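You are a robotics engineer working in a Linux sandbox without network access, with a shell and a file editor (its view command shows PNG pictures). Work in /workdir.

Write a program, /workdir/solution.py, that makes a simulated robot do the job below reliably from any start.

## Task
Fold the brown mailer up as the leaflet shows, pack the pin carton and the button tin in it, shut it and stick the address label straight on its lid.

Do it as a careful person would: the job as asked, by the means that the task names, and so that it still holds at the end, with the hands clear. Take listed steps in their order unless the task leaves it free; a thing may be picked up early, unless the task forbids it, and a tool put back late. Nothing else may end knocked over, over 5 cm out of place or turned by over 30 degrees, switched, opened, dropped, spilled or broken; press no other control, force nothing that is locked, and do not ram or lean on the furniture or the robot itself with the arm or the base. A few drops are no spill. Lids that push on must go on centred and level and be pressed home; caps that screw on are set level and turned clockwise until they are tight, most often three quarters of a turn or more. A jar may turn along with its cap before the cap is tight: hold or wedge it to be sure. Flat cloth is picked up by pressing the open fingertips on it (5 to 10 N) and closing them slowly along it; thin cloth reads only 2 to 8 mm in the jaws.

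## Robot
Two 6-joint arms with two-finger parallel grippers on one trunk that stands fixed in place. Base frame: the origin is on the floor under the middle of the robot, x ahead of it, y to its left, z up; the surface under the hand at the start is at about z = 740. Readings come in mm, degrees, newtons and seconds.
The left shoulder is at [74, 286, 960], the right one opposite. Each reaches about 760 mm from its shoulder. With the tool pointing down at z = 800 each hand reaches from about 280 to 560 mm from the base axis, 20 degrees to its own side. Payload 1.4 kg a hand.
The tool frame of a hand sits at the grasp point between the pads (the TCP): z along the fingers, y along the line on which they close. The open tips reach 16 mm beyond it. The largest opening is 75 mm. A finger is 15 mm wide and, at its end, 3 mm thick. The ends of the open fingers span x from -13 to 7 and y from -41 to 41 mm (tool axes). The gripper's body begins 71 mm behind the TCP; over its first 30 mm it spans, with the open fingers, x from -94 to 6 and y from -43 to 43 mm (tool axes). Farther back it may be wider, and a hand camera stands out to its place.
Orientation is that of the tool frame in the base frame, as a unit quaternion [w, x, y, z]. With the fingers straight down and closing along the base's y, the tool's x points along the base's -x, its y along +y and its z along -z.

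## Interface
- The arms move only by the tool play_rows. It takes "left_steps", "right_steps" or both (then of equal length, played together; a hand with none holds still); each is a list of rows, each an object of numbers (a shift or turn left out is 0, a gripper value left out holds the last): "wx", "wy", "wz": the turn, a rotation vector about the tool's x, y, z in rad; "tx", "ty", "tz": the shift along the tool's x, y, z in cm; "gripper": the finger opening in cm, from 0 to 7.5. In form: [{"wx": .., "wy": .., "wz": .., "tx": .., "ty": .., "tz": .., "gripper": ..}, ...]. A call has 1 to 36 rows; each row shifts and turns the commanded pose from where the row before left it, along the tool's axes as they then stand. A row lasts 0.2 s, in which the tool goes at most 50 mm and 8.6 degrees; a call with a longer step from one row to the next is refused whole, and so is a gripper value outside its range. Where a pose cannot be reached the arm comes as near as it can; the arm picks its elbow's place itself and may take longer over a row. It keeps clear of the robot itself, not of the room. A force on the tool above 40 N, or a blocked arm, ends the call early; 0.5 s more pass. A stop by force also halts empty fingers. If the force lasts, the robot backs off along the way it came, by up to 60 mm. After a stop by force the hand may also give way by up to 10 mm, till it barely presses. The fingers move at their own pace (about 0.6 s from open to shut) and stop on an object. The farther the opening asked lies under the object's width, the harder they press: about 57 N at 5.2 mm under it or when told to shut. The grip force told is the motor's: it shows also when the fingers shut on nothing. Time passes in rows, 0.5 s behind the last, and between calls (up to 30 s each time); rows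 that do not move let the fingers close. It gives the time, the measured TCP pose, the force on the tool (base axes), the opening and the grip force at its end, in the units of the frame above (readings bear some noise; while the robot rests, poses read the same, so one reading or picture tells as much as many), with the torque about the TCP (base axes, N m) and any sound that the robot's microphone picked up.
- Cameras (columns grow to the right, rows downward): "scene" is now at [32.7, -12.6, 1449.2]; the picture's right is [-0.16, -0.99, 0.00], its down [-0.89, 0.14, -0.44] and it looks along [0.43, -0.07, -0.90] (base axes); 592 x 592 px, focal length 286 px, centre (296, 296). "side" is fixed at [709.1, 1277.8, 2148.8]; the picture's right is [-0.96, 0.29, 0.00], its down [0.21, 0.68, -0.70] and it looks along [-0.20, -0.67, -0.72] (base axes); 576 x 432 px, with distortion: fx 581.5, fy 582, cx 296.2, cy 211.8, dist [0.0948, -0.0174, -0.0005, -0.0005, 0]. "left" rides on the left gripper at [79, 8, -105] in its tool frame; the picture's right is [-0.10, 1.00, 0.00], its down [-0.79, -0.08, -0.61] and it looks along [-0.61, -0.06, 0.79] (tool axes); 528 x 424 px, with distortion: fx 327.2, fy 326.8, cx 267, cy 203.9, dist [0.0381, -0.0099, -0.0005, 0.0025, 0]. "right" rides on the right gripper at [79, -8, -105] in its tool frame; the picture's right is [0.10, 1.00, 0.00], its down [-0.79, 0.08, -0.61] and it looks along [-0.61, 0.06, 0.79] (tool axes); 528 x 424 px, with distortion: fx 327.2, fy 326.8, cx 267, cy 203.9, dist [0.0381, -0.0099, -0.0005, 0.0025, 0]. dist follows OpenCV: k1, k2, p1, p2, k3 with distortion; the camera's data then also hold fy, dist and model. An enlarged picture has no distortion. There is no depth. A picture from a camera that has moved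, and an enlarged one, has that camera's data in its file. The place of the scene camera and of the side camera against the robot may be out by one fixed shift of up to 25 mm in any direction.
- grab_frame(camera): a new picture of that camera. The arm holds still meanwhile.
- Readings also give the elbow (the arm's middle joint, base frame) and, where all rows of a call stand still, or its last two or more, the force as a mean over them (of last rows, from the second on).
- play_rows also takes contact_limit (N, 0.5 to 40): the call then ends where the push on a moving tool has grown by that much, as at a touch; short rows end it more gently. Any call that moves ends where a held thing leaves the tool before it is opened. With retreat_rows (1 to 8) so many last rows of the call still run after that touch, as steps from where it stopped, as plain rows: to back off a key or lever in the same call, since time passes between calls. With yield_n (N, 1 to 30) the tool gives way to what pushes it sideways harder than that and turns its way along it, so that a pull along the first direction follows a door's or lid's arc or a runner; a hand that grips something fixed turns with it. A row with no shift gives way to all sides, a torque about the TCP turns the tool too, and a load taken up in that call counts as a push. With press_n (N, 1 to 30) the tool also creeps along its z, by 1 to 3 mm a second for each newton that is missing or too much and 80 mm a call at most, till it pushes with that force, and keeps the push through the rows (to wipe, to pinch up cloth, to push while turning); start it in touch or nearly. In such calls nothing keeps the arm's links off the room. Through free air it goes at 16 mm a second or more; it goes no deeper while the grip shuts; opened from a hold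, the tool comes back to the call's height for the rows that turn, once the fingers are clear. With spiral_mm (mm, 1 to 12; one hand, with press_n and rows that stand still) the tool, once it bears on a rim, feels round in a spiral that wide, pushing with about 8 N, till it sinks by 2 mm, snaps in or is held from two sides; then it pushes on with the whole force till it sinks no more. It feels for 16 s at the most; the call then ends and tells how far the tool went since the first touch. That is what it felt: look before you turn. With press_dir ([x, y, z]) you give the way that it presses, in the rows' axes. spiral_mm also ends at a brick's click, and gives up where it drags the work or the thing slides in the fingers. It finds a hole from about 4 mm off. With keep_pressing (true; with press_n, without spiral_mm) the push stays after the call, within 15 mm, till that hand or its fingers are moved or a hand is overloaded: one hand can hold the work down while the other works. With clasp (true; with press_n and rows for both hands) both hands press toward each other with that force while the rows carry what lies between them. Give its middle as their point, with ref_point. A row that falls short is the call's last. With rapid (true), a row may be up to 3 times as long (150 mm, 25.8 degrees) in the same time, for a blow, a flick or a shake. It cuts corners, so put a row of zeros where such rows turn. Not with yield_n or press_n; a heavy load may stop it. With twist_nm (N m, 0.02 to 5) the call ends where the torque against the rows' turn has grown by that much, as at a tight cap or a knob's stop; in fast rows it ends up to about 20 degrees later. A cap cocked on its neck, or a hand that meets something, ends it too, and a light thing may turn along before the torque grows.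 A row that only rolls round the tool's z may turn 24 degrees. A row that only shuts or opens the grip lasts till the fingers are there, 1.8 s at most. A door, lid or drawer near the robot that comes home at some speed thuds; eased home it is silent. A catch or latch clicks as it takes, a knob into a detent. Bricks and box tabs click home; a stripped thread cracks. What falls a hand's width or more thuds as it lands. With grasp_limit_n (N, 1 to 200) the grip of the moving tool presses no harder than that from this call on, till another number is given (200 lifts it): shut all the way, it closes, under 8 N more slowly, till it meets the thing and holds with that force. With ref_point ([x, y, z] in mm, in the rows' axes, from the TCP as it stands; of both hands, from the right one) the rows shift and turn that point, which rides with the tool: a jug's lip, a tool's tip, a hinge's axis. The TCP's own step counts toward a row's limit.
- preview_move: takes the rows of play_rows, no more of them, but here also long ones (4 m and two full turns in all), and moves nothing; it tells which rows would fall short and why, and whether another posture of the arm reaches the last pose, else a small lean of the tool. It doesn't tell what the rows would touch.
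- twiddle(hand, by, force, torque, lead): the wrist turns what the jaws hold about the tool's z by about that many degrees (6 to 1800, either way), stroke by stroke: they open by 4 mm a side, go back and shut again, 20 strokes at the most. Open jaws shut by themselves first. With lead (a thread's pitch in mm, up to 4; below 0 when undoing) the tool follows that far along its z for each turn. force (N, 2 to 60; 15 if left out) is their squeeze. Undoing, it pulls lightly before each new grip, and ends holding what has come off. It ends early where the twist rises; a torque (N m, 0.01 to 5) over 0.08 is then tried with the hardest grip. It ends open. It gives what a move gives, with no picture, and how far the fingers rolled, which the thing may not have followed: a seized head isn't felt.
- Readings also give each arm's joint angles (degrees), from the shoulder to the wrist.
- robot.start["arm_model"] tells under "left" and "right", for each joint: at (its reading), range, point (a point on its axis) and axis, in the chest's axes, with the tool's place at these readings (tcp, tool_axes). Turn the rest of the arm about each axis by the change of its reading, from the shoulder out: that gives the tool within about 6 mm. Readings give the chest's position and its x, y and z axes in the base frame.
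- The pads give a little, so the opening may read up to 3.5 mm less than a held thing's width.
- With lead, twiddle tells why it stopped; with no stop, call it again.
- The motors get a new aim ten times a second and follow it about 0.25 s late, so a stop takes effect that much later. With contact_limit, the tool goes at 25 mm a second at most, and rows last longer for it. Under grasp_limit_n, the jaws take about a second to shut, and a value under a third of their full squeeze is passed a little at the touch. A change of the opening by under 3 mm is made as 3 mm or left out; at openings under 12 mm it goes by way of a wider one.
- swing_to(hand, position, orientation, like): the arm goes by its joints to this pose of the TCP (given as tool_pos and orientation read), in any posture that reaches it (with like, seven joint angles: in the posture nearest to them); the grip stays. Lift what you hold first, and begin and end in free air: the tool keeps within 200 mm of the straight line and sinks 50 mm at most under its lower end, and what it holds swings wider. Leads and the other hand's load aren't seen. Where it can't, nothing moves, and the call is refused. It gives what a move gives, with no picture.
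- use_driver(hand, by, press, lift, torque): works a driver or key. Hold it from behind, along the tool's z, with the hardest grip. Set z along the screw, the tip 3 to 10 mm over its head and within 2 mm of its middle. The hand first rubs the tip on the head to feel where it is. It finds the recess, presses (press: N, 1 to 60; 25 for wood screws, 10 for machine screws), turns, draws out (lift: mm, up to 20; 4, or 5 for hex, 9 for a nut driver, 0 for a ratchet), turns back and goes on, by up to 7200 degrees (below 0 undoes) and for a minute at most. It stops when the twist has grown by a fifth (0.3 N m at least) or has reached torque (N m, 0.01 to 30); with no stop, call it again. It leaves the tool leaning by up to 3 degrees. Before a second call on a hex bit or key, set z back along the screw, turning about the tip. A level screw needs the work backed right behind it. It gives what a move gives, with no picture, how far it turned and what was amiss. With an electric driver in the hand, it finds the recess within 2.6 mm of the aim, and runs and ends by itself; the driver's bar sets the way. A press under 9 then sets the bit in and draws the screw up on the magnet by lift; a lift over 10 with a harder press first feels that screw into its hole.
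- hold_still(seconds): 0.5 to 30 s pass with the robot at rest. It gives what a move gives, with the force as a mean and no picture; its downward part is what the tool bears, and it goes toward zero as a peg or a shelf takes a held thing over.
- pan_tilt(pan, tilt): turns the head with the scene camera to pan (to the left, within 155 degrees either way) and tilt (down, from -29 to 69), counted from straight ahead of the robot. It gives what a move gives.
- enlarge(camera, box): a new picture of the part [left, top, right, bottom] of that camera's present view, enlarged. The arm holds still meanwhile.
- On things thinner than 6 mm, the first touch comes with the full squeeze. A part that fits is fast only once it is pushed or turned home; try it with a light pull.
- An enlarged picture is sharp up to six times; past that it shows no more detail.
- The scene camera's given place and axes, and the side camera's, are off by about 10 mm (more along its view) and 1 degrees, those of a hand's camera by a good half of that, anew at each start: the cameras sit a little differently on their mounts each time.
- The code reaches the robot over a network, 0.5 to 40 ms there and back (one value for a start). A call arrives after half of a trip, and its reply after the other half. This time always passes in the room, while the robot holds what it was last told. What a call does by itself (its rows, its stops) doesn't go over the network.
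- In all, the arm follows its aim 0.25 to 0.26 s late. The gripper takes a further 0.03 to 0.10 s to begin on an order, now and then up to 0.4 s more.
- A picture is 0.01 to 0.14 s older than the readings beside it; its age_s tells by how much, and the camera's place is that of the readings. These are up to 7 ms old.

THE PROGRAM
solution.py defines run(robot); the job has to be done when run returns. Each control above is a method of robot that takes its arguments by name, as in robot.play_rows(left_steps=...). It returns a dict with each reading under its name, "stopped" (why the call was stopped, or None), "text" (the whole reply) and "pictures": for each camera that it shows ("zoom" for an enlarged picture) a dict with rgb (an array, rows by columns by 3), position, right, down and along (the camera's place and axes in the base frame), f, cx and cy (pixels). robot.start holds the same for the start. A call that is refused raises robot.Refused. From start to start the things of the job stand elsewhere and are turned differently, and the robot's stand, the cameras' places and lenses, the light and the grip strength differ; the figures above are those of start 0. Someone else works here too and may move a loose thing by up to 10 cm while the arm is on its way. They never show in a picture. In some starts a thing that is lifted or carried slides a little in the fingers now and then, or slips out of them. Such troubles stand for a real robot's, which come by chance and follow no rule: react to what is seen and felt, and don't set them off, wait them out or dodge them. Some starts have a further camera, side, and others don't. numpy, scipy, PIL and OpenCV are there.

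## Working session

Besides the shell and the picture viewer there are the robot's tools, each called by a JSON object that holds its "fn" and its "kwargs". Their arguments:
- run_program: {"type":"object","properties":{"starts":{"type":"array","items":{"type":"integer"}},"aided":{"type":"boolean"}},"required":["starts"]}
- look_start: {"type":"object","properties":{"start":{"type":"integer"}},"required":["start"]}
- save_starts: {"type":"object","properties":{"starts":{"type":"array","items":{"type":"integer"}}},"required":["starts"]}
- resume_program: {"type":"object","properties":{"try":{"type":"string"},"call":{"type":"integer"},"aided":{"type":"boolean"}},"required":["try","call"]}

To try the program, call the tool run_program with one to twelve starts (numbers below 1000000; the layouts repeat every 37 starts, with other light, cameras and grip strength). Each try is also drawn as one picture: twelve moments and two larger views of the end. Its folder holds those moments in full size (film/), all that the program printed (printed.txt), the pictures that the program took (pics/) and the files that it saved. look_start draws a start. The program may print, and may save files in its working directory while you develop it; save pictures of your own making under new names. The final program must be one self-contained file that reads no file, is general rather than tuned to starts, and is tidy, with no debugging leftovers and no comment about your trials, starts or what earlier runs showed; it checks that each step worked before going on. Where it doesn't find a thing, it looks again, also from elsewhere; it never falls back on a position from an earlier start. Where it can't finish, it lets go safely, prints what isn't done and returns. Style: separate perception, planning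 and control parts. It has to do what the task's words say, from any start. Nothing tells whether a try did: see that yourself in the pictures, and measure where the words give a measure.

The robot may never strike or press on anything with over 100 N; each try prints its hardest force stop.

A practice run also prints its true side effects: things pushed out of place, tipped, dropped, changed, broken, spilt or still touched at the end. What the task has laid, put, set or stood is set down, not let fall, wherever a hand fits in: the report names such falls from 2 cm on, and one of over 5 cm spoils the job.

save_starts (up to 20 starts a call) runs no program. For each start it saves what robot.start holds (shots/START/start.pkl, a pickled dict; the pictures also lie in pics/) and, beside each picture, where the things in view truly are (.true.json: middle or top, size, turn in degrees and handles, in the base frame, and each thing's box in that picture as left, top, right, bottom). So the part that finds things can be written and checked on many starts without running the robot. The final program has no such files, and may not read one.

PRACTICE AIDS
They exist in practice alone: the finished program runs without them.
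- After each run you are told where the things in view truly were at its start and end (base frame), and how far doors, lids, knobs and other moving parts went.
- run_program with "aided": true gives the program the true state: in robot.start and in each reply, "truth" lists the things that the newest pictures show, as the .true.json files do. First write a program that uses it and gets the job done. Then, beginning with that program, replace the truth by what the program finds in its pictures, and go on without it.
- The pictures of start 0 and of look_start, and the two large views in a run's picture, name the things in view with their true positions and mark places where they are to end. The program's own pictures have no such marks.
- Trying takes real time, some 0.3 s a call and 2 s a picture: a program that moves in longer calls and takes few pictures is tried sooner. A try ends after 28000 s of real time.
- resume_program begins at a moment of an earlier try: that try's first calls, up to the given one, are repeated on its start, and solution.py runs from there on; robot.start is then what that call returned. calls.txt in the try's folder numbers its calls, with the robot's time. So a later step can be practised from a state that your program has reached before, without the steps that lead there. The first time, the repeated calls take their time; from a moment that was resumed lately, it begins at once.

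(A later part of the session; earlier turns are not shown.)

```bash
cd /workdir && sed -n 1,330p src/e_strokes.py
```

```text
# =========================================================================== planning: the strokes

# Where along its crease, and how far out, a flat flap has a free edge.
EDGES = {"front": list(product((-65, -35, 35, 65), [57.6])), "back": [(-102, 55.5), (102, 55.5)]}
# Where along its crease and how far out a raised flap can be pinched, with the hand's heading and pitch.
EAR_GRIPS = [(x, 38, heading, pitch) for x, heading in ((-124, 0), (124, 180)) for pitch in (46, 50, 53)]
GRIPS = {"front": [(x, 32 + pitch / 5, heading, pitch) for x, heading, pitch in product((-52, -30, 0, 30, 52), (0, 180), (0, 22, 35, 45))] + EAR_GRIPS,
         "back": list(product((-112, 112), [122], (0, 180), (10, 28, 45))),
         **dict.fromkeys(("innerL", "innerR"), list(product([0], [32], (0, 180), (0, 25, 45))))}


def sprung_back(degrees):
    """What a crease keeps of a fold at which it was held for some seconds."""
    return max(0, 0.62 * (degrees - 14))


def lowest_corner(pitch, y=0.0):
    """Point of a fingertip that touches first."""
    return TIP + [np.clip(pitch, -6.5, 6.5), y, 0]


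def over_flap(degrees, radius, x=0.0):
    """Point of a crease's frame that lies on the flap when it is folded that far."""
    return np.array([x, radius * cosd(degrees), radius * sind(degrees)])


def presses(mailer, within, force=18):
    """Ways to hold the mailer down with the fingertips; it turns the less the nearer to its middle they are."""
    spots = mirrored([(50, -15), (50, 15), (128, -25), (128, 0), (128, 25), (180, 0)]) + [(0, y) for y in (-70, 0, 80, 150)]
    blank, strokes = Mailer(mailer.place), []
    for (x, y), heading, pitch in product(spots, range(0, 360, 20), (8, 22, 36)):
        R, tip = attitude(heading, pitch), lowest_corner(pitch)
        if abs(x) < within and blank.distances(np.array([x, y, 0]))[mailer.flat].min() <= 0:
            def at(z, back=0):
                return tool_at(np.array([x, y, z]) - back * R[:, 2], R, tip)
            above, on = Step(at(25, 50), 0, 25), Step(at(1), 0, 5)
            strokes.append(Stroke([above, Step(at(14), 0, 20), on, on._replace(force=-force * EZ, foot=tip)],
                                  [on, Step(at(12), 0, 8), above], [x, y, 0], (), -np.hypot(x, y) / 3))
    return roomy(strokes, mailer, 6)


def side_grips(mailer, held=None):
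    """Ways to hold the mailer by a finished side wall, in another shape if that is given."""
    strokes, held = [], held or mailer
    for (letter, x), heading, pitch in product((("L", -89.9), ("R", 89.9)), (90, -90), (0, 15, 28, 40)):
        if mailer.side_is_home(letter) and mailer["tuck"] < 25:
            R = attitude(heading, pitch)
            above, on = (tool_at(np.array([x, -10, 34]) - back * R[:, 2], R) for back in (85, 0))
            tipped = held.folded("base") @ on
            foot = apply(inverse(tipped), [93.3 * np.sign(held["heel"]), 0, 0])
            strokes.append(Stroke([Step(above, 36), Step(on, 36, exact=True), Step(on, 0, wait=0.2),
                                   Step(tipped, 0, force=-4 * EZ, foot=foot, shape=held)],
                                  [Step(on, 0), Step(on, 36, wait=0.2), Step(above, 36)], (), side_panels(letter), 10))
    return roomy(strokes, mailer)


def rim_presses(mailer):
    """Ways to hold the mailer down by the top of a side wall, clear of the lid's wings."""
    strokes = []
    for (letter, x), heading, pitch, lean in product((("L", -89), ("R", 89)), (90, -90), (0, 15, 30, 42), (17, 23)):
        R = turn(EY, lean * np.sign(x)) @ attitude(heading, pitch)
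        above, near, on = (Step(tool_at(np.array([x, -18, z]) - back * R[:, 2], R, lowest_corner(pitch)), 0)
                           for z, back in ((70, 60), (66, 0), (60, 0)))
        work = [above, near._replace(exact=True), on._replace(pace=3), on._replace(pace=5, force=-10 * EZ)]
        strokes.append(Stroke(work, [on._replace(pace=5), near, above], [x, -18, 0], side_panels(letter), -lean))
    return roomy(strokes, mailer.but(lid=60), 1)


def with_holds(mailer, strokes, within=150):
    """The strokes, and the ways in which the other hand can hold the mailer without meeting what they fold."""
    def room(step, shape):
        balls, moved = Arm.hand_balls(step.pose[None], step.opening)[0], gap(shape.frames, mailer.frames)[1] > 0.01
        return np.min(shape.distances(balls)[moved] - Arm.RADII[:len(balls)], initial=500)

    shapes = {step.shape for stroke in strokes[:1] for step in stroke.steps if step.shape}
    holds = side_grips(mailer) + presses(mailer, within)
    return strokes, [hold for hold in holds if all(room(hold.work[-1], shape) > 8 for shape in shapes)]


def firm_spots(mailer):
    """The mailer with its low sides pressed flat, and the points at which it can then be pressed on."""
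    low = [name for letter in "LR" if mailer.slope("inner" + letter) < 16 for name in side_panels(letter)[:3]]
    mailer = mailer.but(**dict.fromkeys(low, 0))
    half = [(62, 0), (122, 0), (182, 0), (115, -80), (115, 80), (45, -80), (45, 100), (100, 170), (40, 235)]
    spots = np.c_[mirrored(half), np.ones(2 * len(half))]
    return mailer, spots[mailer.distances(spots)[mailer.flat].min(0) < 2]


def hovering(poses):
    return frame(25 * EZ) @ poses @ frame(-50 * EZ)


def dragging(poses, force=9):
    """The stroke of one of two hands that slide the mailer; all but the last three steps of its leave are the slide."""
    def at(pose, pull=0):
        return Step(pose, 0, 5 + 6 * np.any(pull), force=force * (TABLE_FRICTION * pull - EZ), foot=lowest_corner(90))
    pulls = unit(np.gradient(poses[:, :3] @ np.r_[TIP, 1], axis=0))
    work = [Step(hovering(poses[0]), 0), Step(frame(14 * EZ) @ poses[0], 0, 20), Step(poses[0], 0, 5), at(poses[0])]
    slide = [at(pose, pull) for pose, pull in zip(poses, pulls)] + [at(poses[-1])]
    return Stroke(work, slide + [Step(frame(6 * EZ) @ poses[-1], 0, 8), Step(hovering(poses[-1]), 0, 25)])


def lid_holds(mailer):
    """Ways to hold the shut mailer under two fingertips."""
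    strokes = []
    for heading, pitch in product(range(0, 360, 20), (7, 22, 36)):
        above, near, on = (Step(tool_at(z * EZ, attitude(heading, pitch), lowest_corner(pitch)), 64, pace)
                           for z, pace in ((115, 15), (68, 15), (58, 4)))
        strokes.append(Stroke([above, near, on, on._replace(force=-7 * EZ)], [on, above], (), ["lid"]))
    return strokes


def handles(mailer):
    """Ways in which one hand can take hold of the mailer to move it."""
    if mailer["lid"] > 85:
        return lid_holds(mailer)
    return wall_holds(mailer, mailer.but(front=max(mailer["front"], 86))) if mailer["front"] > 60 else []


def towing(grip, moves):
    """The stroke of a hand that takes hold of the mailer and leads it through some moves."""
    held = grip.work[-1]._replace(pace=10)
    poses = moves @ held.pose
    if held.opening:
        pulls = TABLE_FRICTION * norm(held.force) * unit(np.gradient(poses[:, :3, 3], axis=0))
        tow = [held._replace(pose=pose, force=held.force + pull) for pose, pull in zip(poses, pulls)]
    else:
        tow = [held._replace(pose=frame(1.5 * EZ) @ pose, force=None) for pose in poses]
    return Stroke(grip.work + tow, [step._replace(pose=moves[-1] @ step.pose) for step in grip.leave])


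def lifts(mailer, name, tops=(58, 50, 42, 34)):
    """Ways to raise a low flap: one fingertip stands at its crease, the other takes its edge, and the hand rolls."""
    C, now = mailer.crease(name), max(mailer[name], 0)
    if name == "back":
        tops = [min(68, 74 - now)]  # with a low back wall the lid's weight would tip the mailer
    else:
        tops = [top for top in tops if sprung_back(now + top) > now + 3]
    strokes = []
    for (x, length), heading, pitch, top in product(EDGES[name], (0, 180), (0, 10, 18), tops):
        span, inner = length * cosd(now) + 2, -cosd(heading) / 2
        if name == "back" and x * inner > 0:
            x += np.sign(x) * 0.6 * now  # a finger widens upward, and must not meet the lid

        def at(roll, z, opening, y=-3):
            R = turn(EX, roll) @ attitude(heading, pitch)
            return C @ tool_at(np.array([x, y, z]), R, lowest_corner(pitch, inner * opening))

        def rolled(roll, press, squeeze, wait=0, share=1):
            return Step(at(roll, 1.4, span), span - 12, 6, wait, squeeze, -press * C[:3, :3] @ [0, 0.1, 1],
                        lowest_corner(pitch, inner * span * share), shape=mailer.but(**{name: now + roll + 3}))
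        wide, loose, kept = span + 9, min(75, span + 16), mailer.but(**{name: sprung_back(now + top + 4)})
        work = [Step(at(-2.8, 60, wide, -6), wide), Step(at(-2.8, 6, wide, -6), wide, 20, exact=True),
                Step(at(-2.8, 1, wide, -6), wide, 3), rolled(-2.8, 20, 14, 0, 0.7)._replace(opening=wide),
                rolled(-2.8, 20, 14, 0.6, 0.7), rolled(0, 18, 14), rolled(3, 17, 14), rolled(min(top - 5, 28), 17, 14),
                rolled((top + min(top, 28)) / 2, 17, 8), rolled(top, 16, 8, 7)]
        rest = max(0, kept[name] - now - 3)
        leave = [rolled(rest, 12, 8), rolled(rest, 4, 200, 0.6)._replace(opening=loose, pose=at(rest, 1.4, loose)),
                 Step(at(rest, 25, loose), loose, 8, shape=kept), Step(at(0, 75, loose), loose, 20, shape=kept)]
        if name == "back":  # a pat on the side wall, in case the mailer has tipped onto its lid
            leave += [Step(at(0, z, 0, -40), 0, pace, shape=kept) for z, pace in ((70, 20), (0, 9), (10, 4), (70, 20))]
        strokes.append(Stroke(work, leave, apply(C, [x, -3, 0]), hanging_on(name), top - pitch / 2))
    return roomy(strokes, mailer)


def front_folds(mailer, tops=(59, 52, 45)):
    """Ways to fold the half raised front wall over: upright fingers shut on it, and the hand rolls."""
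    C, strokes = mailer.crease("front"), []
    for x, heading, pitch, top in product((-60, -25, 25, 60), (0, 180), (0, 12, 24), tops):
        def at(roll, z, opening, y=0, **options):
            tip = lowest_corner(pitch, -cosd(heading) * opening / 2)
            return Step(C @ frame(x * EX, turn(EX, roll)) @ tool_at(np.array([0, y, z]), attitude(heading, pitch), tip), opening, **options)

        def rolled(roll, **options):
            press = np.interp(roll, [0, 45, 59], [1, 3, 7])
            return at(roll, 15, 0, force=-press * EZ, shape=mailer.but(front=90 + roll), **options)
        wide, kept = min(75, 58 * cosd(mailer["front"]) + 24), mailer.but(front=sprung_back(90 + top))
        work = [at(0, 75, wide, -10), at(0, 15, wide, -10, exact=True), at(0, 15, 0, pace=3, wait=0.4, shape=mailer.but(front=90)),
                rolled(top / 2), rolled(top, wait=9)]
        leave = [rolled(top / 2), rolled(0), at(0, 15, 34, -8, shape=kept, wait=0.4), at(0, 75, 34, -8, shape=kept)]
        strokes.append(Stroke(work, leave, apply(C, [x, -3, 0]), hanging_on("front"), 2 * top - pitch / 4))
    return roomy(strokes, mailer)


def pats(mailer):
    """Ways to set the base of a mailer that has tipped onto its lid down again."""
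    level, strokes = mailer.but(rear=0), []
    for x, heading, pitch in product((-175, 175), range(0, 360, 30), (8, 25)):
        high, low = (Step(tool_at(np.array([x, 12, z]), attitude(heading, pitch), lowest_corner(pitch)), 0, 8, shape=level) for z in (75, 0))
        strokes.append(Stroke([high, low._replace(wait=1.5)], [high], [x, 12, 0]))
    return roomy(strokes, mailer, 6)


def gripped(mailer, name):
    """The mailer once a flap is between shut fingers, which cannot lie as low as the flap can."""
    return mailer.but(**{name: mailer[name] + max(0, 33 - mailer.slope(name))})


def pinches(mailer, name, course, way_back, wait=0, press=0):
    """Ways to take a flap by its faces and to lead the mailer through the shapes of a course and of the way back."""
    first = gripped(mailer, name)
    under = 57 * sind(first[name] - mailer[name]) + np.interp(first.slope(name), [33, 70], [7, 12]) + 2 * abs(mailer["heel"])
    nearest = ((under + 3) * cosd(first.slope(name)) + 1 - first.crease(name)[2, 3]) / sind(first.slope(name))
    reach = 120 if any(abs(mailer[each]) > 15 for each in hanging_on(name)[1:] if "ear" in each) else 140
    strokes = []
    for x, radius, heading, pitch in (grip for grip in GRIPS[name] if abs(grip[0]) < reach):
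        radius = max(radius, nearest + 7 * sind(pitch))

        def at(shape, opening, back=0, **options):
            angle = shape[name]
            R = turn(EX, angle - 90) @ attitude(heading, pitch)
            spot = over_flap(angle, radius, x) + over_flap(angle + 90, max(0, opening / 2 - under)) - back * R[:, 2]
            return Step(shape.crease(name) @ tool_at(spot, R), opening, shape=shape, **options)
        work = [at(first, under + 16, 70)._replace(shape=mailer), at(first, under + 16, exact=True), at(first, 0, wait=0.2)]
        work += [at(shape, 0, force=-press * EZ if press else None) for shape in course]
        work[-1] = work[-1]._replace(wait=wait)
        if course[-1]["heel"]:
            work[-1] = work[-1]._replace(foot=apply(inverse(work[-1].pose), [93.3 * np.sign(course[-1]["heel"]), -54, 0]))
        leave = [at(shape, 0) for shape in way_back]
        leave += [leave[-1]._replace(opening=26, wait=0.2), leave[-1]._replace(opening=30, pose=leave[-1].pose @ frame(-70 * EZ))]
        strokes.append(Stroke(work, leave, (), hanging_on(name) if abs(x) > 90 else [name]))
    return roomy(strokes, mailer)


def wall_pushes(mailer, name, top):
    """Ways to push a lifted wall over with the shut fingertips; the back wall is at first pushed by a wing.

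    To stay upright a wall has to be pressed well past the angle at which its ears meet the side walls.
    """
    now, kept = mailer[name], min(max(sprung_back(top), mailer[name] + 6), 88)
    rising = np.r_[np.arange(now, min(top, 136), 14), [angle for angle in (137, 144) if angle < top], top]
    angles = np.r_[rising, np.arange(min(top - 12, 137), kept, -14), kept]
    shapes, C, last = [mailer.but(**{name: angle}) for angle in angles], mailer.crease(name), len(rising) - 1
    normals = np.array([C[:3, :3] @ over_flap(angle + 90, 1) for angle in angles])
    forces = np.outer(np.interp(angles, [134, 144, 152], [0, 11, 21]), -EZ)
    over, strokes = np.interp(angles, [92, 134], [0, 1]), []
    ends = (-40, 40) if name == "back" else (-68, -24, 24, 68)
    for end, heading, lean, twist in product(ends, range(0, 360, 15), (45, 58, 72), range(0, 360, 30)):
        start = np.array([110 * np.sign(end), 108] if name == "back" else [end, 47])
        spots = [apply(C, over_flap(angle, out, x)) for angle, (x, out) in
                 zip(angles, start + np.outer(over, [end, 47] - start))]
        R = attitude(heading, lean + over * (14 - lean)) @ turn(EZ, twist)
        if normals[0] @ R[0, :, 2] < -0.52:
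            continue
        depths = [sunk(tool_at(spot, each), shape, hanging_on(name), normal)
                  for spot, each, shape, normal in zip(spots, R, shapes, normals)]

        def at(i, off=0, back=0, **options):
            spot = spots[i] - (depths[i] + off) * normals[i] - back * R[i, :, 2]
            force = forces[i] + (angles[i] > now and not off) * normals[i] * 90 / norm(spots[i][1:] - C[1:3, 3])
            return Step(tool_at(spot, R[i]), 0, 10, force=force, shape=shapes[i], **options)
        if max(depths) < 17:
            work = [at(0, 8, 55), at(0, 8, exact=True)] + [at(i) for i in range(last)] + [at(last, wait=7)]
            leave = [at(i) for i in range(last + 1, len(angles) - 1)] + [at(-1, 8), at(-1, 14, 55)]
            strokes.append(Stroke(work, leave, apply(C, [end, 0, 0]), hanging_on(name), -max(depths)))
    return with_holds(mailer, roomy(strokes, mailer, 6), 200 if name == "back" else 150)


def sunk(pose, mailer, names, normal):
    """How far the shut fingers at a pose have to be drawn back against the normal to lie outside some panels."""
    balls, radii, panels = Arm.hand_balls(pose[None], 0)[0, Arm.FINGERS], Arm.RADII[Arm.FINGERS], among(names)
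    sides = mailer.planes[:-1, panels]
    under = (sides[..., :3] @ balls.T + sides[..., 3:]).max(0) < radii
    return np.max((balls - mailer.frames[panels, None, :3, 3]) @ normal + radii + CARD / 2, where=under, initial=0)


def wall_holds(mailer, held):
    """Ways to hold the mailer in a shape by a finished side wall, or else by its front wall."""
    kept = mailer.but(front=max(mailer["front"], 86))
    return side_grips(mailer, held) + pinches(mailer, "front", mailer.towards(held, 2), [kept], press=5)


def back_settings(mailer):
    """Ways to stand the back wall so that its ears lie low and its wings still let the inner walls pass."""
    upright = mailer.but(back=88 - mailer["lid"] / 2)
    return with_holds(mailer, pinches(mailer, "back", [upright], [upright], 2), 200)


def side_lifts(mailer, letter):
    """Ways to draw an outer wall up by its inner wall, which the other hand tips off the table."""
    outer, inner, far = "outer" + letter, "inner" + letter, "outer" + "LR".replace(letter, "")
    held = mailer.but(front=91, heel=8 if letter == "L" else -8, **{far: max(mailer[far], 8)})
    up, kept = (held.but(**{outer: angle, "top" + letter: min(held["top" + letter], 4), inner: 4}) for angle in (90, sprung_back(90)))
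    strokes = pinches(held, inner, gripped(held, inner).towards(up, 8), up.towards(kept, 3), 3)
    return strokes, wall_holds(mailer, held)


def pushes(mailer, name, top, spot, wait, arch=0, firm=0):
    """Ways to push a flap over with the shut fingertips at a spot (along its crease, out).

    Midway they rise by arch, and push by firm (N) harder than the crease's spring asks.
    """
    folded, kept = mailer.but(**{name: top}), mailer.but(**{name: sprung_back(top) - top / 14})
    shapes, last = [mailer] + mailer.towards(folded, 8) + folded.towards(kept, 3), 8
    creases, angles = np.array([shape.crease(name) for shape in shapes]), np.array([shape[name] for shape in shapes])
    normals = np.array([C[:3, :3] @ over_flap(angle + 90, 1) for C, angle in zip(creases, angles)])
    rests = [max(angles[0], sprung_back(angle)) for angle in np.maximum.accumulate(angles)]
    forces = normals * CREASE_SPRING * crease_length(name) * np.maximum(angles - rests, 0)[:, None] / spot[1]
    forces[:last] += normals[:last] * firm * np.interp(angles[:last], [0, 50, top], [0.6, 1, 0])[:, None]
    points = np.array([apply(C, over_flap(angle, spot[1], spot[0])) for C, angle in zip(creases, angles)])
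    points[:last, 2] += arch * np.interp(angles[:last], [0, 30, 60, 130], [0, 0.7, 1, 0])
    shares, strokes = (angles - angles[0]) / (top - angles[0]), []
    for heading, lean, swing, twist in product(range(0, 360, 18), (25, 40, 55), (0, 30, 55), range(0, 360, 40)):
        R = turn(creases[0, :3, 0], swing * shares) @ attitude(heading, lean) @ turn(EZ, twist)
        facing = np.einsum("nij,ni->nj", R, normals)

        def at(i, off=0, rise=0, **options):
            off += CARD / 2 + np.abs(facing[i]) @ [6.5, 3, 0]
            pose = tool_at(points[i] - off * normals[i] + rise * (EZ - R[i, :, 2]) / 2, R[i])
            return Step(pose, 0, force=forces[i], shape=shapes[i], **options)
        if facing[0, 2] > -0.4 and facing[last, 2] > 0:
            work = [at(0, 20, 70), at(0, 20, exact=True)] + [at(i) for i in range(last)] + [at(last, wait=wait)]
            leave = [at(i) for i in range(last + 1, len(shapes) - 1)] + [at(-1, 7), at(-1, 9, 70)]
            strokes.append(Stroke(work, leave, (), hanging_on(name), top / 2 - swing / 10))
    return roomy(strokes, mailer, 6)


def ear_pushes(mailer, name):
    """Ways to turn an ear in, wholly or by half. Pushed high up, it would bend its wall in and jam on the card below."""
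    def low(step):
        balls, radii = Arm.hand_balls(step.pose[None], 0)[0, Arm.FINGERS], Arm.RADII[Arm.FINGERS]
        return (step.shape.distances(balls)[among([name])][0] > radii)[balls[:, 2] > 34].all()
    spot = (-12 * np.sign(mailer.crease(name)[2, 0]), 37)
    strokes = [stroke for top in (145, 90) if top > mailer[name] + 60 for stroke in pushes(mailer, name, top, spot, top / 24, 7)]
    return with_holds(mailer, [stroke for stroke in strokes
                               if all(low(step) for step in stroke.work if 5 < step.shape[name] < 50)])
```

```bash
cd /workdir && sed -n 330,580p src/e_strokes.py
```

```text
def roll_overs(mailer, letter):
    """Ways to roll a raised side over the ears and to press it home, while the other hand keeps the front upright.

    The leading fingertip rides on the inner wall; the trailing one comes to lie outside the outer wall.
    """
    holds, mailer = wall_holds(mailer, mailer.but(front=91)), mailer.but(front=91)
    side, (outer, top, inner) = 1 if letter == "R" else -1, side_panels(letter)[:3]
    now, curl = mailer[outer], mailer[top] + mailer[inner]

    def riding(upright, curled, roll, off=CARD / 2, out=190):
        more = max(0, curled - curl)
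        bend = min(90, mailer[top] + 0.7 * more)
        shape = mailer.but(**{outer: upright, top: bend, inner: curl + more - bend})
        x, _, z = apply(shape.folded(inner), [side * out, 0, -off]) * [side, 1, 1]
        opening = (4 - (x - 93.3) * sind(upright) + z * cosd(upright)) / sind(upright + roll)
        return x, z, roll, np.clip(opening, 45, 70), shape

    def scooping(upright, radius, roll, off):
        _, x, z = over_flap(upright, radius) + over_flap(upright - 90, off) + over_flap(180 - roll, 75)
        return 93.3 + x, z, roll, 75, mailer.but(**{outer: upright})

    if curl < 78:
        way = [riding(now, 0, 40, 40, 225), riding(now, 0, 40, 18), riding(now + 8, curl + 22, 40),
               riding(75, curl + 22, 40), riding(90, curl + 28, 38), riding(90, max(80, curl + 28), 33)]
    else:
        roll = np.clip(90 - now, 30, 55)
        way = [scooping(now, 115, roll, 8), scooping(now, 36, roll, 7), scooping(72, 46, 38, 1), scooping(90, 44, 38, 2)]
    way.append(riding(90, max(115, curl + 10), 20, out=196))
    way += [(x, z, 0, opening, mailer.but(**{outer: 90, top: 90, inner: angle}))
            for x, z, opening, angle in ((62, 26, 35, 52), (63, 8, 33, 66))]
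    home, strokes = mailer.but(**{outer: 90, top: 90, inner: 90}), []
    for pitch in (26, 34, 42):
        def at(x, z, roll, opening, shape=home, press=0, **options):
            R = attitude(90, pitch, side * roll)
            tip = lowest_corner(pitch, side * opening / 2)
            return Step(tool_at(np.array([side * x, -4, z]), R, tip), opening, force=-press * EZ, foot=tip, shape=shape,
                        **options)
        work = [at(*way[0]), at(*way[1], exact=True)] + [at(*row, pace=8) for row in way[2:-1]] + [at(*way[-1], pace=8, wait=3)]
        work.append(at(86.9, 12, 0, 6, pace=5, wait=0.2))
        for snug in (8, 8.5, 7.5):  # sliding down the double wall draws the tabs into their slots
            work += [at(81.9, 12, 0, 16, wait=0.2), at(81.9, 16, 0, 16), at(89.9 - snug / 2, 16, 0, snug, wait=0.2),
                     at(89.9 - snug / 2, 14, 0, snug, press=27, pace=8), at(89.9 - snug / 2, 6, 0, snug)]
        leave = [at(79.9, 10, 0, 20, wait=0.2), at(58, 16, 0, 60), at(52, 85, 0, 75)]
        strokes.append(Stroke(work, leave, [side * 85, 0, 0], side_panels(letter)))
    return roomy(strokes, mailer), holds


def astride_lid(shape, side, pitch, spot, opening, back=0, **options):
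    """A step in which the fingers lie astride the lid's side; spot is between their tips, against the right wing's crease."""
    R = turn(EX, -90) @ attitude(90 + 90 * side, pitch)
    point = (np.array(spot) + 82.3 * EX) * [side, 1, 1] - back * R[:, 2]
    return Step(shape.folded("lid") @ tool_at(point, R, TIP - 5 * EX), opening, shape=shape, **options)


def wing_folds(mailer, letter):
    """Ways to lay a wing flat on the lid: one fingertip leads it round, the other stays behind the lid, and they shut."""
    name, side = "wing" + letter, 1 if letter == "R" else -1
    over, flat, kept = (mailer.but(**{name: angle}) for angle in (120, 171, 103))
    strokes = []
    for pitch, y in product((58, 64, 70, 76), (149, 157)):
        def at(shape, off=0, back=0, **options):
            angle, early = shape[name], np.interp(shape[name], [60, 130], [1, 0])
            _, x, z = over_flap(angle, 24 + 11 * early) + over_flap(angle - 90, off + CARD / 2) - max(0, 4 * cosd(angle)) * EZ
            behind = max(np.interp(angle, [100, 125], [13, CARD / 2]) + off / 3, 14 - z)
            return astride_lid(shape, side, pitch, (x, y + 18 * early, (z - behind) / 2), z + behind, back, **options)
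        work = [at(mailer, 18, 60), at(mailer, 18, exact=True), at(mailer, pace=5)]
        work += [at(shape, pace=5, force=shape.folded(name)[:3, 2] * np.interp(shape[name], [50, 120, 140], [4.2, 1.8, 0]))
                 for shape in mailer.towards(over, 6) + over.towards(flat, 2)]
        work.append(at(flat, wait=6)._replace(opening=0))
        leave = [at(shape, pace=8) for shape in flat.towards(kept, 4)] + [at(kept, 8), at(kept, 12, 60)]
        strokes.append(Stroke(work, leave, (), [name, "lid"]))
    return roomy(strokes, mailer, 1)


def lid_grips(mailer, letter):
    """Ways to hold the upright lid, and by it the mailer, at one side; if the wing is in the way, ways to hold a wall."""
    name, side, strokes = "wing" + letter, 1 if letter == "R" else -1, []
    if mailer[name] > 45:
        return wall_holds(mailer, mailer)
    ahead = 49 * sind(max(0, mailer[name]))
    for pitch, y in product((50, 58, 66), (150, 165)):
        def at(opening, back=0, **options):
            share = min(opening, 1)
            return astride_lid(mailer, side, pitch, (-20, y, share * ahead / 2), opening + share * ahead, back, **options)
        strokes.append(Stroke([at(36, 95), at(36, exact=True), at(0, wait=0.4)], [at(30, wait=0.4), at(30, 95)], (), [name, "lid"]))
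    return roomy(strokes, mailer)


def tuck_folds(mailer, top):
    """Ways to push the tuck flap over while the other hand keeps the lid upright."""
    firm = 5.5 if mailer["tuck"] < 15 else 2.5
    strokes = [stroke for x in (-45, 45) for stroke in pushes(mailer, "tuck", top, (x, 37), 7, firm=firm)]
    return strokes, lid_grips(mailer, "L") + lid_grips(mailer, "R")


def tuck_ins(mailer):
    """Ways to lower the lid astride its front crease; the leading fingertip guides the tuck flap behind the front wall.

    The trailing fingertip first loads the lid's spring, so that the lid does not give way when the flap is bent.
    """
    lid, tuck, strokes = mailer["lid"], mailer["tuck"], []
    for heading, pitch in product((0, 180), (10, 25, 40, 50)):
        def step(shape, spot, finger, opening, roll=0, pace=5, **options):
            tip = lowest_corner(pitch, -finger * cosd(heading) * opening / 2)
            R = turn(EX, roll) @ attitude(heading, pitch)
            return Step(tool_at(spot + 10 * cosd(heading) * EX, R, tip), opening, pace, foot=tip, shape=shape, **options)

        def lowering(lid, off=0, up=0, **options):
            shape = mailer.but(lid=lid)
            spot = apply(shape.folded("lid"), [0, 199, -CARD / 2]) + off * EY + up * EZ
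            return step(shape, spot, -1, 75, pace=8, **options)

        def guiding(lid, tuck, radius, **options):
            shape, roll = mailer.but(lid=lid, tuck=tuck), np.interp(lid, [40, 60], [0, 8])
            spot = apply(shape.folded("tuck"), [0, 216.6 + radius, -CARD / 2])
            force = shape.folded("tuck")[:3, 2] * (tuck - mailer["tuck"]) / 20
            return step(shape, spot, 1, min(75, (radius * sind(tuck) + CARD) / cosd(lid - roll)), roll, 4, force=force, **options)
        work = [lowering(lid, 6, 60), lowering(lid, 6, exact=True)] + [lowering(angle) for angle in np.linspace(lid, 52, 4)]
        work += [guiding(54, angle, 41) for angle in np.linspace(tuck, 104, 4)]
        work += [guiding(55, 112, 37, wait=0.6), guiding(63, 112, 30), guiding(73, 110, 21, wait=0.6)]
        on = step(mailer.but(lid=91, tuck=88), np.array([0, -24, 58]), -1, 50, 15, 6)
        work += [on, on._replace(force=-10 * EZ, wait=4)]
        leave = [on, on._replace(opening=75, wait=0.4), on._replace(opening=75, pose=frame(70 * EZ) @ on.pose)]
        strokes.append(Stroke(work, leave, [0, -30, 0], ["lid", "tuck"]))
    return roomy(strokes, mailer), rim_presses(mailer)


def lid_presses(mailer):
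    """Ways to press the lid home."""
    shut, strokes = mailer.but(lid=91, tuck=89), []
    for heading, pitch in product(range(0, 360, 30), (10, 25)):
        def at(shape, up=0, **options):
            spot = apply(shape.folded("lid"), [0, 200, -CARD / 2]) + up * EZ
            return Step(tool_at(spot, attitude(heading, pitch), lowest_corner(pitch)), 0, 6, shape=shape, **options)
        work = [at(mailer, 60), at(mailer, 10)] + [at(shape) for shape in mailer.towards(shut, 3)]
        strokes.append(Stroke(work + [at(shut, force=-14 * EZ, wait=8)], [at(shut), at(shut, 70)], [0, -34, 0], ["lid"]))
    return roomy(strokes, mailer)


def item_grip(pitch, heading=0):
    """Tool frame, against an item's middle, in which the fingers lie against its long sides."""
    return tool_at(np.array([-5 * cosd(heading), 0, -4.5]), attitude(heading, pitch), lowest_corner(pitch))


def item_picks(mailer, item, pitch, squeeze):
    """Ways to pick an item up such that the hand fits between the mailer's front and its lid."""
    strokes, T = [], inverse(mailer.base) @ item.T
    for heading in (0, 180):
        def at(up, opening, **options):
            return Step(frame(up * EZ) @ T @ item_grip(pitch, heading), opening, **options)
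        work = [at(60, 75), at(24, 75, exact=True), at(0, 75, pace=6), at(0, 0, squeeze=squeeze, wait=1.6)]
        strokes.append(Stroke(work, [at(22, 0, squeeze=squeeze, pace=6)]))
    return strokes


def item_drops(mailer, grip, width, squeeze, x, floor=0):
    """Ways to set a held item down lengthwise in the mailer, on a floor of that height."""
    strokes = []
    for yaw in (90, -90):
        def at(up, opening=0, aside=0, **options):
            spot = [x - aside * np.sign(x), 2.5 - max(0, up - 70) / 2, CARD / 2 + ITEM_HEIGHT / 2 + floor + up]
            return Step(frame(spot, turn(EZ, yaw)) @ grip, opening or width, squeeze=squeeze, **options)
        work = [at(95), at(66, exact=True), at(10, pace=8), at(-1, pace=3)]
        strokes.append(Stroke(work, [at(0, width + 7, 1, wait=0.6), at(24, width + 7, 1, pace=6), at(95, width + 7, 8)], [x, 0, 0],
                              side_panels("R" if x > 0 else "L")))
    return roomy(strokes, mailer)


def item_slides(mailer, item, shift):
    """Ways to slide an item over the table under two fingertips."""
    strokes, T = [], inverse(mailer.base)
    for heading, pitch in product(range(0, 360, 30), (7, 25, 42)):
        def at(share, up, press=0, pull=0, pace=8):
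            tip, force = lowest_corner(pitch), press * (pull * unit(shift) - EZ)
            pose = tool_at(item.T[:3, 3] + share * shift + (ITEM_HEIGHT / 2 + up) * EZ, attitude(heading, pitch), tip)
            return Step(T @ pose, 24, pace, force=T[:3, :3] @ force, foot=tip)
        work = [at(0, 50), at(0, 8)._replace(exact=True), at(0, 0, 4, pace=3), at(0, 0, 4, 0.5), at(1, 0, 4, 0.5), at(1, 0, 4)]
        strokes.append(Stroke(work, [at(1, 0), at(1, 50)]))
    return strokes


LABEL_FREE = 73  # how far the label stands out of the fingers
LABEL_GRIPS = list(product((0, -15, 15, -30, 30, -45, 45), (1, -1)))  # degrees off the label's length, and which finger is on top


def label_grip(along, up, dip, swing, flip):
    """Tool frame, against the flat label, that holds its near end dipping towards the far end."""
    return tool_at(np.array([18 * sind(swing), along, up]), turn(EX, -dip) @ turn(EZ, swing) @ np.c_[flip * EX, -flip * EZ, EY])


def peeled(length, dip, *grip):
    """Tool frame at which so much of the label is off what it sticks to."""
    return label_grip(LABEL[1] / 2 - LABEL_FREE + length * (1 - cosd(dip)), length * sind(dip), dip, *grip)


def label_picks(mailer, label, grip):
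    """Ways to take the label by the end that stands out of its feeder, and to peel it off."""
    strokes, T = [], inverse(mailer.base) @ label
    for dip in (20, 32, 44, 54, 62):
        def at(length, opening, back=0, **options):
            return Step(T @ peeled(length, dip, *grip) @ frame(-back * EZ), opening, **options)
        work = [at(0, 30, 45), at(0, 30, 18, exact=True), at(0, 30, pace=5, exact=True), at(0, 0, wait=1.2)]
        strokes.append(Stroke(work, [at(length, 0, pace=4) for length in (80, 110)], merit=-abs(dip - 35) / 2))
    return strokes


def label_seat(mailer):
    """Frame of the label on the lid, as on the leaflet."""
    return mailer.folded("lid") @ frame([20, 165.5, -CARD / 2], turn(EX, 180))


def label_lays(mailer, grip):
    """Ways to roll the label onto the lid from its far end on."""
    strokes = []
    for dip in (24, 32, 40):
        def at(pose, opening=0, shift=(0, 0, 0), **options):
            return Step(label_seat(mailer) @ frame(shift) @ pose @ frame(-grip[1] * opening / 2 * EY), opening, **options)
        first = label_grip(LABEL[1] / 2 - LABEL_FREE * cosd(dip + 6), LABEL_FREE * sind(dip + 6), dip, *grip)
        work = [at(first, shift=40 * EZ), at(first, shift=7 * EZ, exact=True), at(first, pace=2)]
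        work += [at(peeled(length, dip, *grip), pace=4) for length in (60, 35, 14)]
        leave = [at(peeled(14, dip, *grip), 14, (0, -back, up), pace=pace, wait=wait)
                 for back, up, pace, wait in ((0, 0, 2, 0.8), (24, 0, 2, 0), (50, 30, 8, 0))]
        strokes.append(Stroke(work, leave, (), ["lid"], -dip / 2 - abs(grip[0]) / 2))
    return strokes


def squaring(mailer, label):
    """The move that brings the far edge of a label that is held over the lid level, and square above its place."""
    seat, end = mailer.base @ label_seat(mailer), LABEL[1] / 2 * EY
    shift = (apply(seat, end) - apply(label, end)) * [1, 1, 0]
    return twist_about(apply(label, end), np.r_[np.cross(label[:3, 0], seat[:3, 0]), shift])


def label_dabs(mailer, spots):
    """Ways to press the label on at some spots, one after the other."""
    strokes = []
    for heading, pitch in product(range(0, 360, 20), (15, 30, 45)):
        def at(spot, up, **options):
            pose = tool_at(apply(label_seat(mailer), [*spot, up]), attitude(heading, pitch), lowest_corner(pitch))
            return Step(pose, 0, 6, **options)
        work = [at(spots[0], 50)]
        for spot in spots:
            work += [at(spot, 8), at(spot, 0), at(spot, 0, force=-7 * EZ, wait=0.2), at(spot, 0), at(spot, 8)]
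        strokes.append(Stroke(work[:-2], work[-2:] + [at(spots[-1], 50)], (), ["lid"]))
    return strokes
```

```bash
cd /workdir && cat src/c_track.py
```

```text
# =========================================================================== perception: following the mailer's shape

def evidence_at(view, pixels, outward, bare):
    """From 0 to 1, how clearly a view shows edges that face outward at some pixels."""
    way = np.rint(bearing(outward) / 22.5).astype(int)
    u, v = np.moveaxis(np.clip((pixels + 0.5) / 2, 0, np.subtract(view.evidence.shape[1::-1], 1)).astype(int), -1, 0)
    return view.evidence[v, u, np.where(bare, way % 16, 16 + way % 8)]


def edge_scores(view, edges):
    """How much each edge point speaks for a shape, or against it."""
    return edges.length * (evidence_at(view, edges.pixels, edges.outward, edges.bare) - np.where(edges.bare, 0.55, 0.4))


def support(views, mailer):
    frames = panel_frames(mailer)
    return sum(edge_scores(view, visible_edges(view, frames)).sum() for view in views)


def shares_seen(views, mailer):
    """For each panel with all that hangs on it, about what share of the edges the views show where they should."""
    sums = 0
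    for view in views:
        edges = visible_edges(view, panel_frames(mailer))
        shown = evidence_at(view, edges.pixels, edges.outward, edges.bare)
        sums += [shown * edges.length, edges.length] @ BLANK.hanging[edges.panel]
    return dict(zip(PANELS, sums[0] / (sums[1] + 2)))


def place_by_edges(views, mailer, mm=20, degrees=8):
    """The place near by at which the edges of the mailer, without its tall back, fit best, and their score."""
    places = places_around(mailer.place, mm, degrees, 11, 9)
    moves, scores = level_frame(places, TABLE + CARD / 2) @ inverse(mailer.base), 0
    for view in views:
        edges = visible_edges(view, panel_frames(mailer))
        low = ~among(hanging_on("back"))[edges.panel]
        pixels = view.project(edges.points[low] @ moves[:, :3, :3].transpose(0, 2, 1) + moves[:, None, :3, 3])
        scores += view.pick(view.free, pixels) * (evidence_at(view, pixels, edges.outward[low], edges.bare[low]) - 0.3) @ (
            edges.length[low] * np.where(edges.bare[low], 1, 0.5))
    return scores.max(), mailer.but(places[scores.argmax()])


def fit_shape(views, mailer, spreads, reaches):
    """Adjust place and folds, and slightly the views' cameras, to the edges; spreads tells how unsure each fold is."""
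    count, centre = 3 + len(PANELS), mailer.base[:3, 3]
    firmness = np.r_[30, 30, 10, [spreads.get(name, 1e-3) for name in PANELS],
                     np.tile([0.005] * 3 + [1.5] * 3, len(views))] ** -2.0
    moved = np.zeros(len(firmness))
    for reach in reaches:
        frames, rows = panel_frames(mailer), []
        hinges = mailer.base @ np.array([mailer.crease(name) if parent else np.eye(4) for name, (parent, *_) in PANELS.items()])
        for index, view in enumerate(views):
            edges = visible_edges(view, frames)
            misses, directions, sure = measure_edges(view, edges, reach)
            twists = twist_rates(edges.points, directions, centre)
            folds = twists @ np.c_[hinges[:, :3, 0], np.cross(hinges[:, :3, 3] - centre, hinges[:, :3, 0])].T
            rows.append(np.c_[misses, sure * (edges.bare | (reach < 5)), twists[:, 3:5], np.radians(twists[:, 2]),
                              np.radians(folds) * BLANK.hanging[edges.panel], np.kron(np.eye(len(views))[index], twists)])
        rows, step = np.vstack(rows), 0 * moved
        misses, sure, rates = rows[:, 0], rows[:, 1], rows[:, 2:]
        for _ in range(4):
            weighted = rates.T * 0.4 * sure / (1 + ((misses - rates @ step) / (reach / 4)) ** 2)
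            step = np.linalg.solve(weighted @ rates + np.diag(firmness), weighted @ misses - firmness * moved)
        moved += step
        mailer = mailer.but(mailer.place + step[:3], **{name: mailer[name] + more for name, more in zip(PANELS, step[3:])})
        for view, six in zip(views, step[count:].reshape(-1, 6)):
            view.T = inverse(twist_about(centre, six)) @ view.T
    return mailer


def alternatives(mailer, last, name):
    """Other folds that a panel may have, with those of the panels next to it where they go together."""
    letter = name[-1]
    if name == "back":
        tipped = [dict(back=angle, rear=angle, lid=0) for angle in range(6, 40, 2) if last["back"] < 45]
        return [dict(back=angle, rear=0, lid=0) for angle in np.arange(0, 100, 1.5)] + tipped
    if name.startswith("outer"):
        curls = {(shape["top" + letter], shape["inner" + letter]) for shape in (mailer, last) if not shape.side_is_home(letter)}
        curls |= {(45, 20), (45, 45), (45, 65)} if max(mailer[name], last[name]) > 70 else set()
        return [dict(zip(side_panels(letter), (angle, *curl))) for angle in range(0, 92, 2) for curl in curls] + [side_at_home(letter)]
    if name.startswith("inner"):
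        tops = {(curl, min(share * curl, 82)) for curl in range(0, 184, 5) for share in (0.35, 0.8)}
        return [{"top" + letter: top, name: curl - top} for curl, top in tops]
    angles = {"front": range(0, 104, 3), "lid": range(-4, 94, 2)}.get(name, range(-45 if "ear" in name else -15, 121, 5))
    return [{name: angle} for angle in angles]


def relocate(views, *shapes):
    """The first of some shapes, at the place within about a hand's length of its own at which the views show the mailer."""
    guesses = [shapes[0]] + [locate(views, shape, 120, 0)[0] for shape in shapes]
    return shapes[0].but(max((place_by_edges(views, guess) for guess in guesses), key=lambda each: each[0])[1].place)


def displaced(views, mailer):
    """The mailer at another place if the views clearly show that it has been moved, else as it is."""
    before = support(views, mailer)
    moved = fit_shape(views, relocate(views, mailer), {}, (4, 3))
    clear = support(views, moved) > before + 40 and shares_seen(views, moved)["base"] > 0.62
    return moved if clear and moved.offset(mailer) > 4 else mailer


def track(views, last, expected):
    """The mailer as the views show it, given how it was at the last look and should be now, and the share of it that is seen."""
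    def likelihood(shape):
        angles = np.array([[each[name] for name in PANELS] for each in (shape, last, expected)])
        return support(views, shape) - np.minimum(abs(angles[0] - np.median(angles, 0)) / 4, 4).sum()

    def locked():
        sides = [side_at_home(letter) for letter in "LR" if expected.side_is_home(letter) and mailer["outer" + letter] > 80]
        return {name: angle for side in sides for name, angle in side.items()}

    mailer = relocate(views, expected, last).but(**{name: 0 for name in PANELS if abs(expected[name]) < 4})
    worked = [name for name in PANELS if abs(last[name] - expected[name]) > 8]
    for reaches in ((4, 3), (3, 2, 2)):
        for name in (name for name in PANELS if name[:3] not in ("bas", "top")):
            hidden = name in locked() and not name.startswith("outer")
            if not hidden and (name in worked or shares_seen(views, mailer)[name] < 0.8):
                mailer = max([mailer] + [mailer.but(**folds) for folds in alternatives(mailer, last, name)], key=likelihood)
        spreads = {name: 1 if mailer[name] == 0 else 5 for name in PANELS if name != "base" and name not in locked()}
        mailer, worked = fit_shape(views, mailer.but(**locked()), spreads, reaches), []
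    return mailer, shares_seen(views, mailer)["base"]


# =========================================================================== perception: things under and in the hand

def likeness(view, name):
    """For each pixel, from -1 to 1, how much it looks like a thing rather than like its surroundings."""
    own = looks_like(view, name)[1]
    if name in ITEMS:
        return np.where(own, 1, 0.3 - 1.3 * np.maximum(view.table, view.card))
    return 2.0 * cv2.morphologyEx(own.astype(np.uint8), cv2.MORPH_CLOSE, np.ones((7, 7))) - 1


def row_sums(view, image):
    return np.cumsum(np.pad((image * view.free)[1:-1, 1:-1], 1), 1, float)


def sum_within(view, sums, corners):
    """Sum of an image, given by its row_sums, over what a convex solid covers of a view; it is taken round the outline."""
    hull = cv2.convexHull(view.project(corners).astype(np.float32))[:, 0]
    steps = (np.roll(hull, -1, 0) - hull) / 40
    pixels = hull + (np.arange(40)[:, None, None] + 0.5) * steps - [0.5, 0]
    return (map_coordinates(sums, pixels.T[::-1], order=1, mode="nearest").T * steps[:, 1]).sum()


def fit_thing(views, name, T, spreads):
    """The frame near T at which the views show a thing, and the share of its outline that it fills there.

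    spreads tells how unsure T is: degrees about its axes, then mm along them.
    """
    outline, half = rectangle(*ITEMS.get(name, LABEL)), (name in ITEMS) * ITEM_HEIGHT / 2 * EZ
    corners, spreads = np.vstack([outline - half, outline + half]), np.r_[np.radians(spreads[:3]), spreads[3:]]
    freedoms = np.diag(spreads)[spreads > 0]
    likenesses, areas = [row_sums(view, likeness(view, name)) for view in views], [row_sums(view, 1) for view in views]

    def total(images, values):
        points = apply(T @ small_frame(values @ freedoms), corners)
        return sum(sum_within(view, sums, points) * (view.depth(T[:3, 3]) / view.f) ** 2 for view, sums in zip(views, images))

    values = np.zeros(len(freedoms))
    for size in (1, -0.3):
        simplex = values + size * np.eye(len(values) + 1)[:, 1:]
        values = minimize(lambda each: 12 * each @ each - total(likenesses, each), values, method="Nelder-Mead",
                          options=dict(initial_simplex=simplex, xatol=0.01, fatol=0.5)).x
    return T @ small_frame(values @ freedoms), (1 + total(likenesses, values) / (total(areas, values) + 100)) / 2
```

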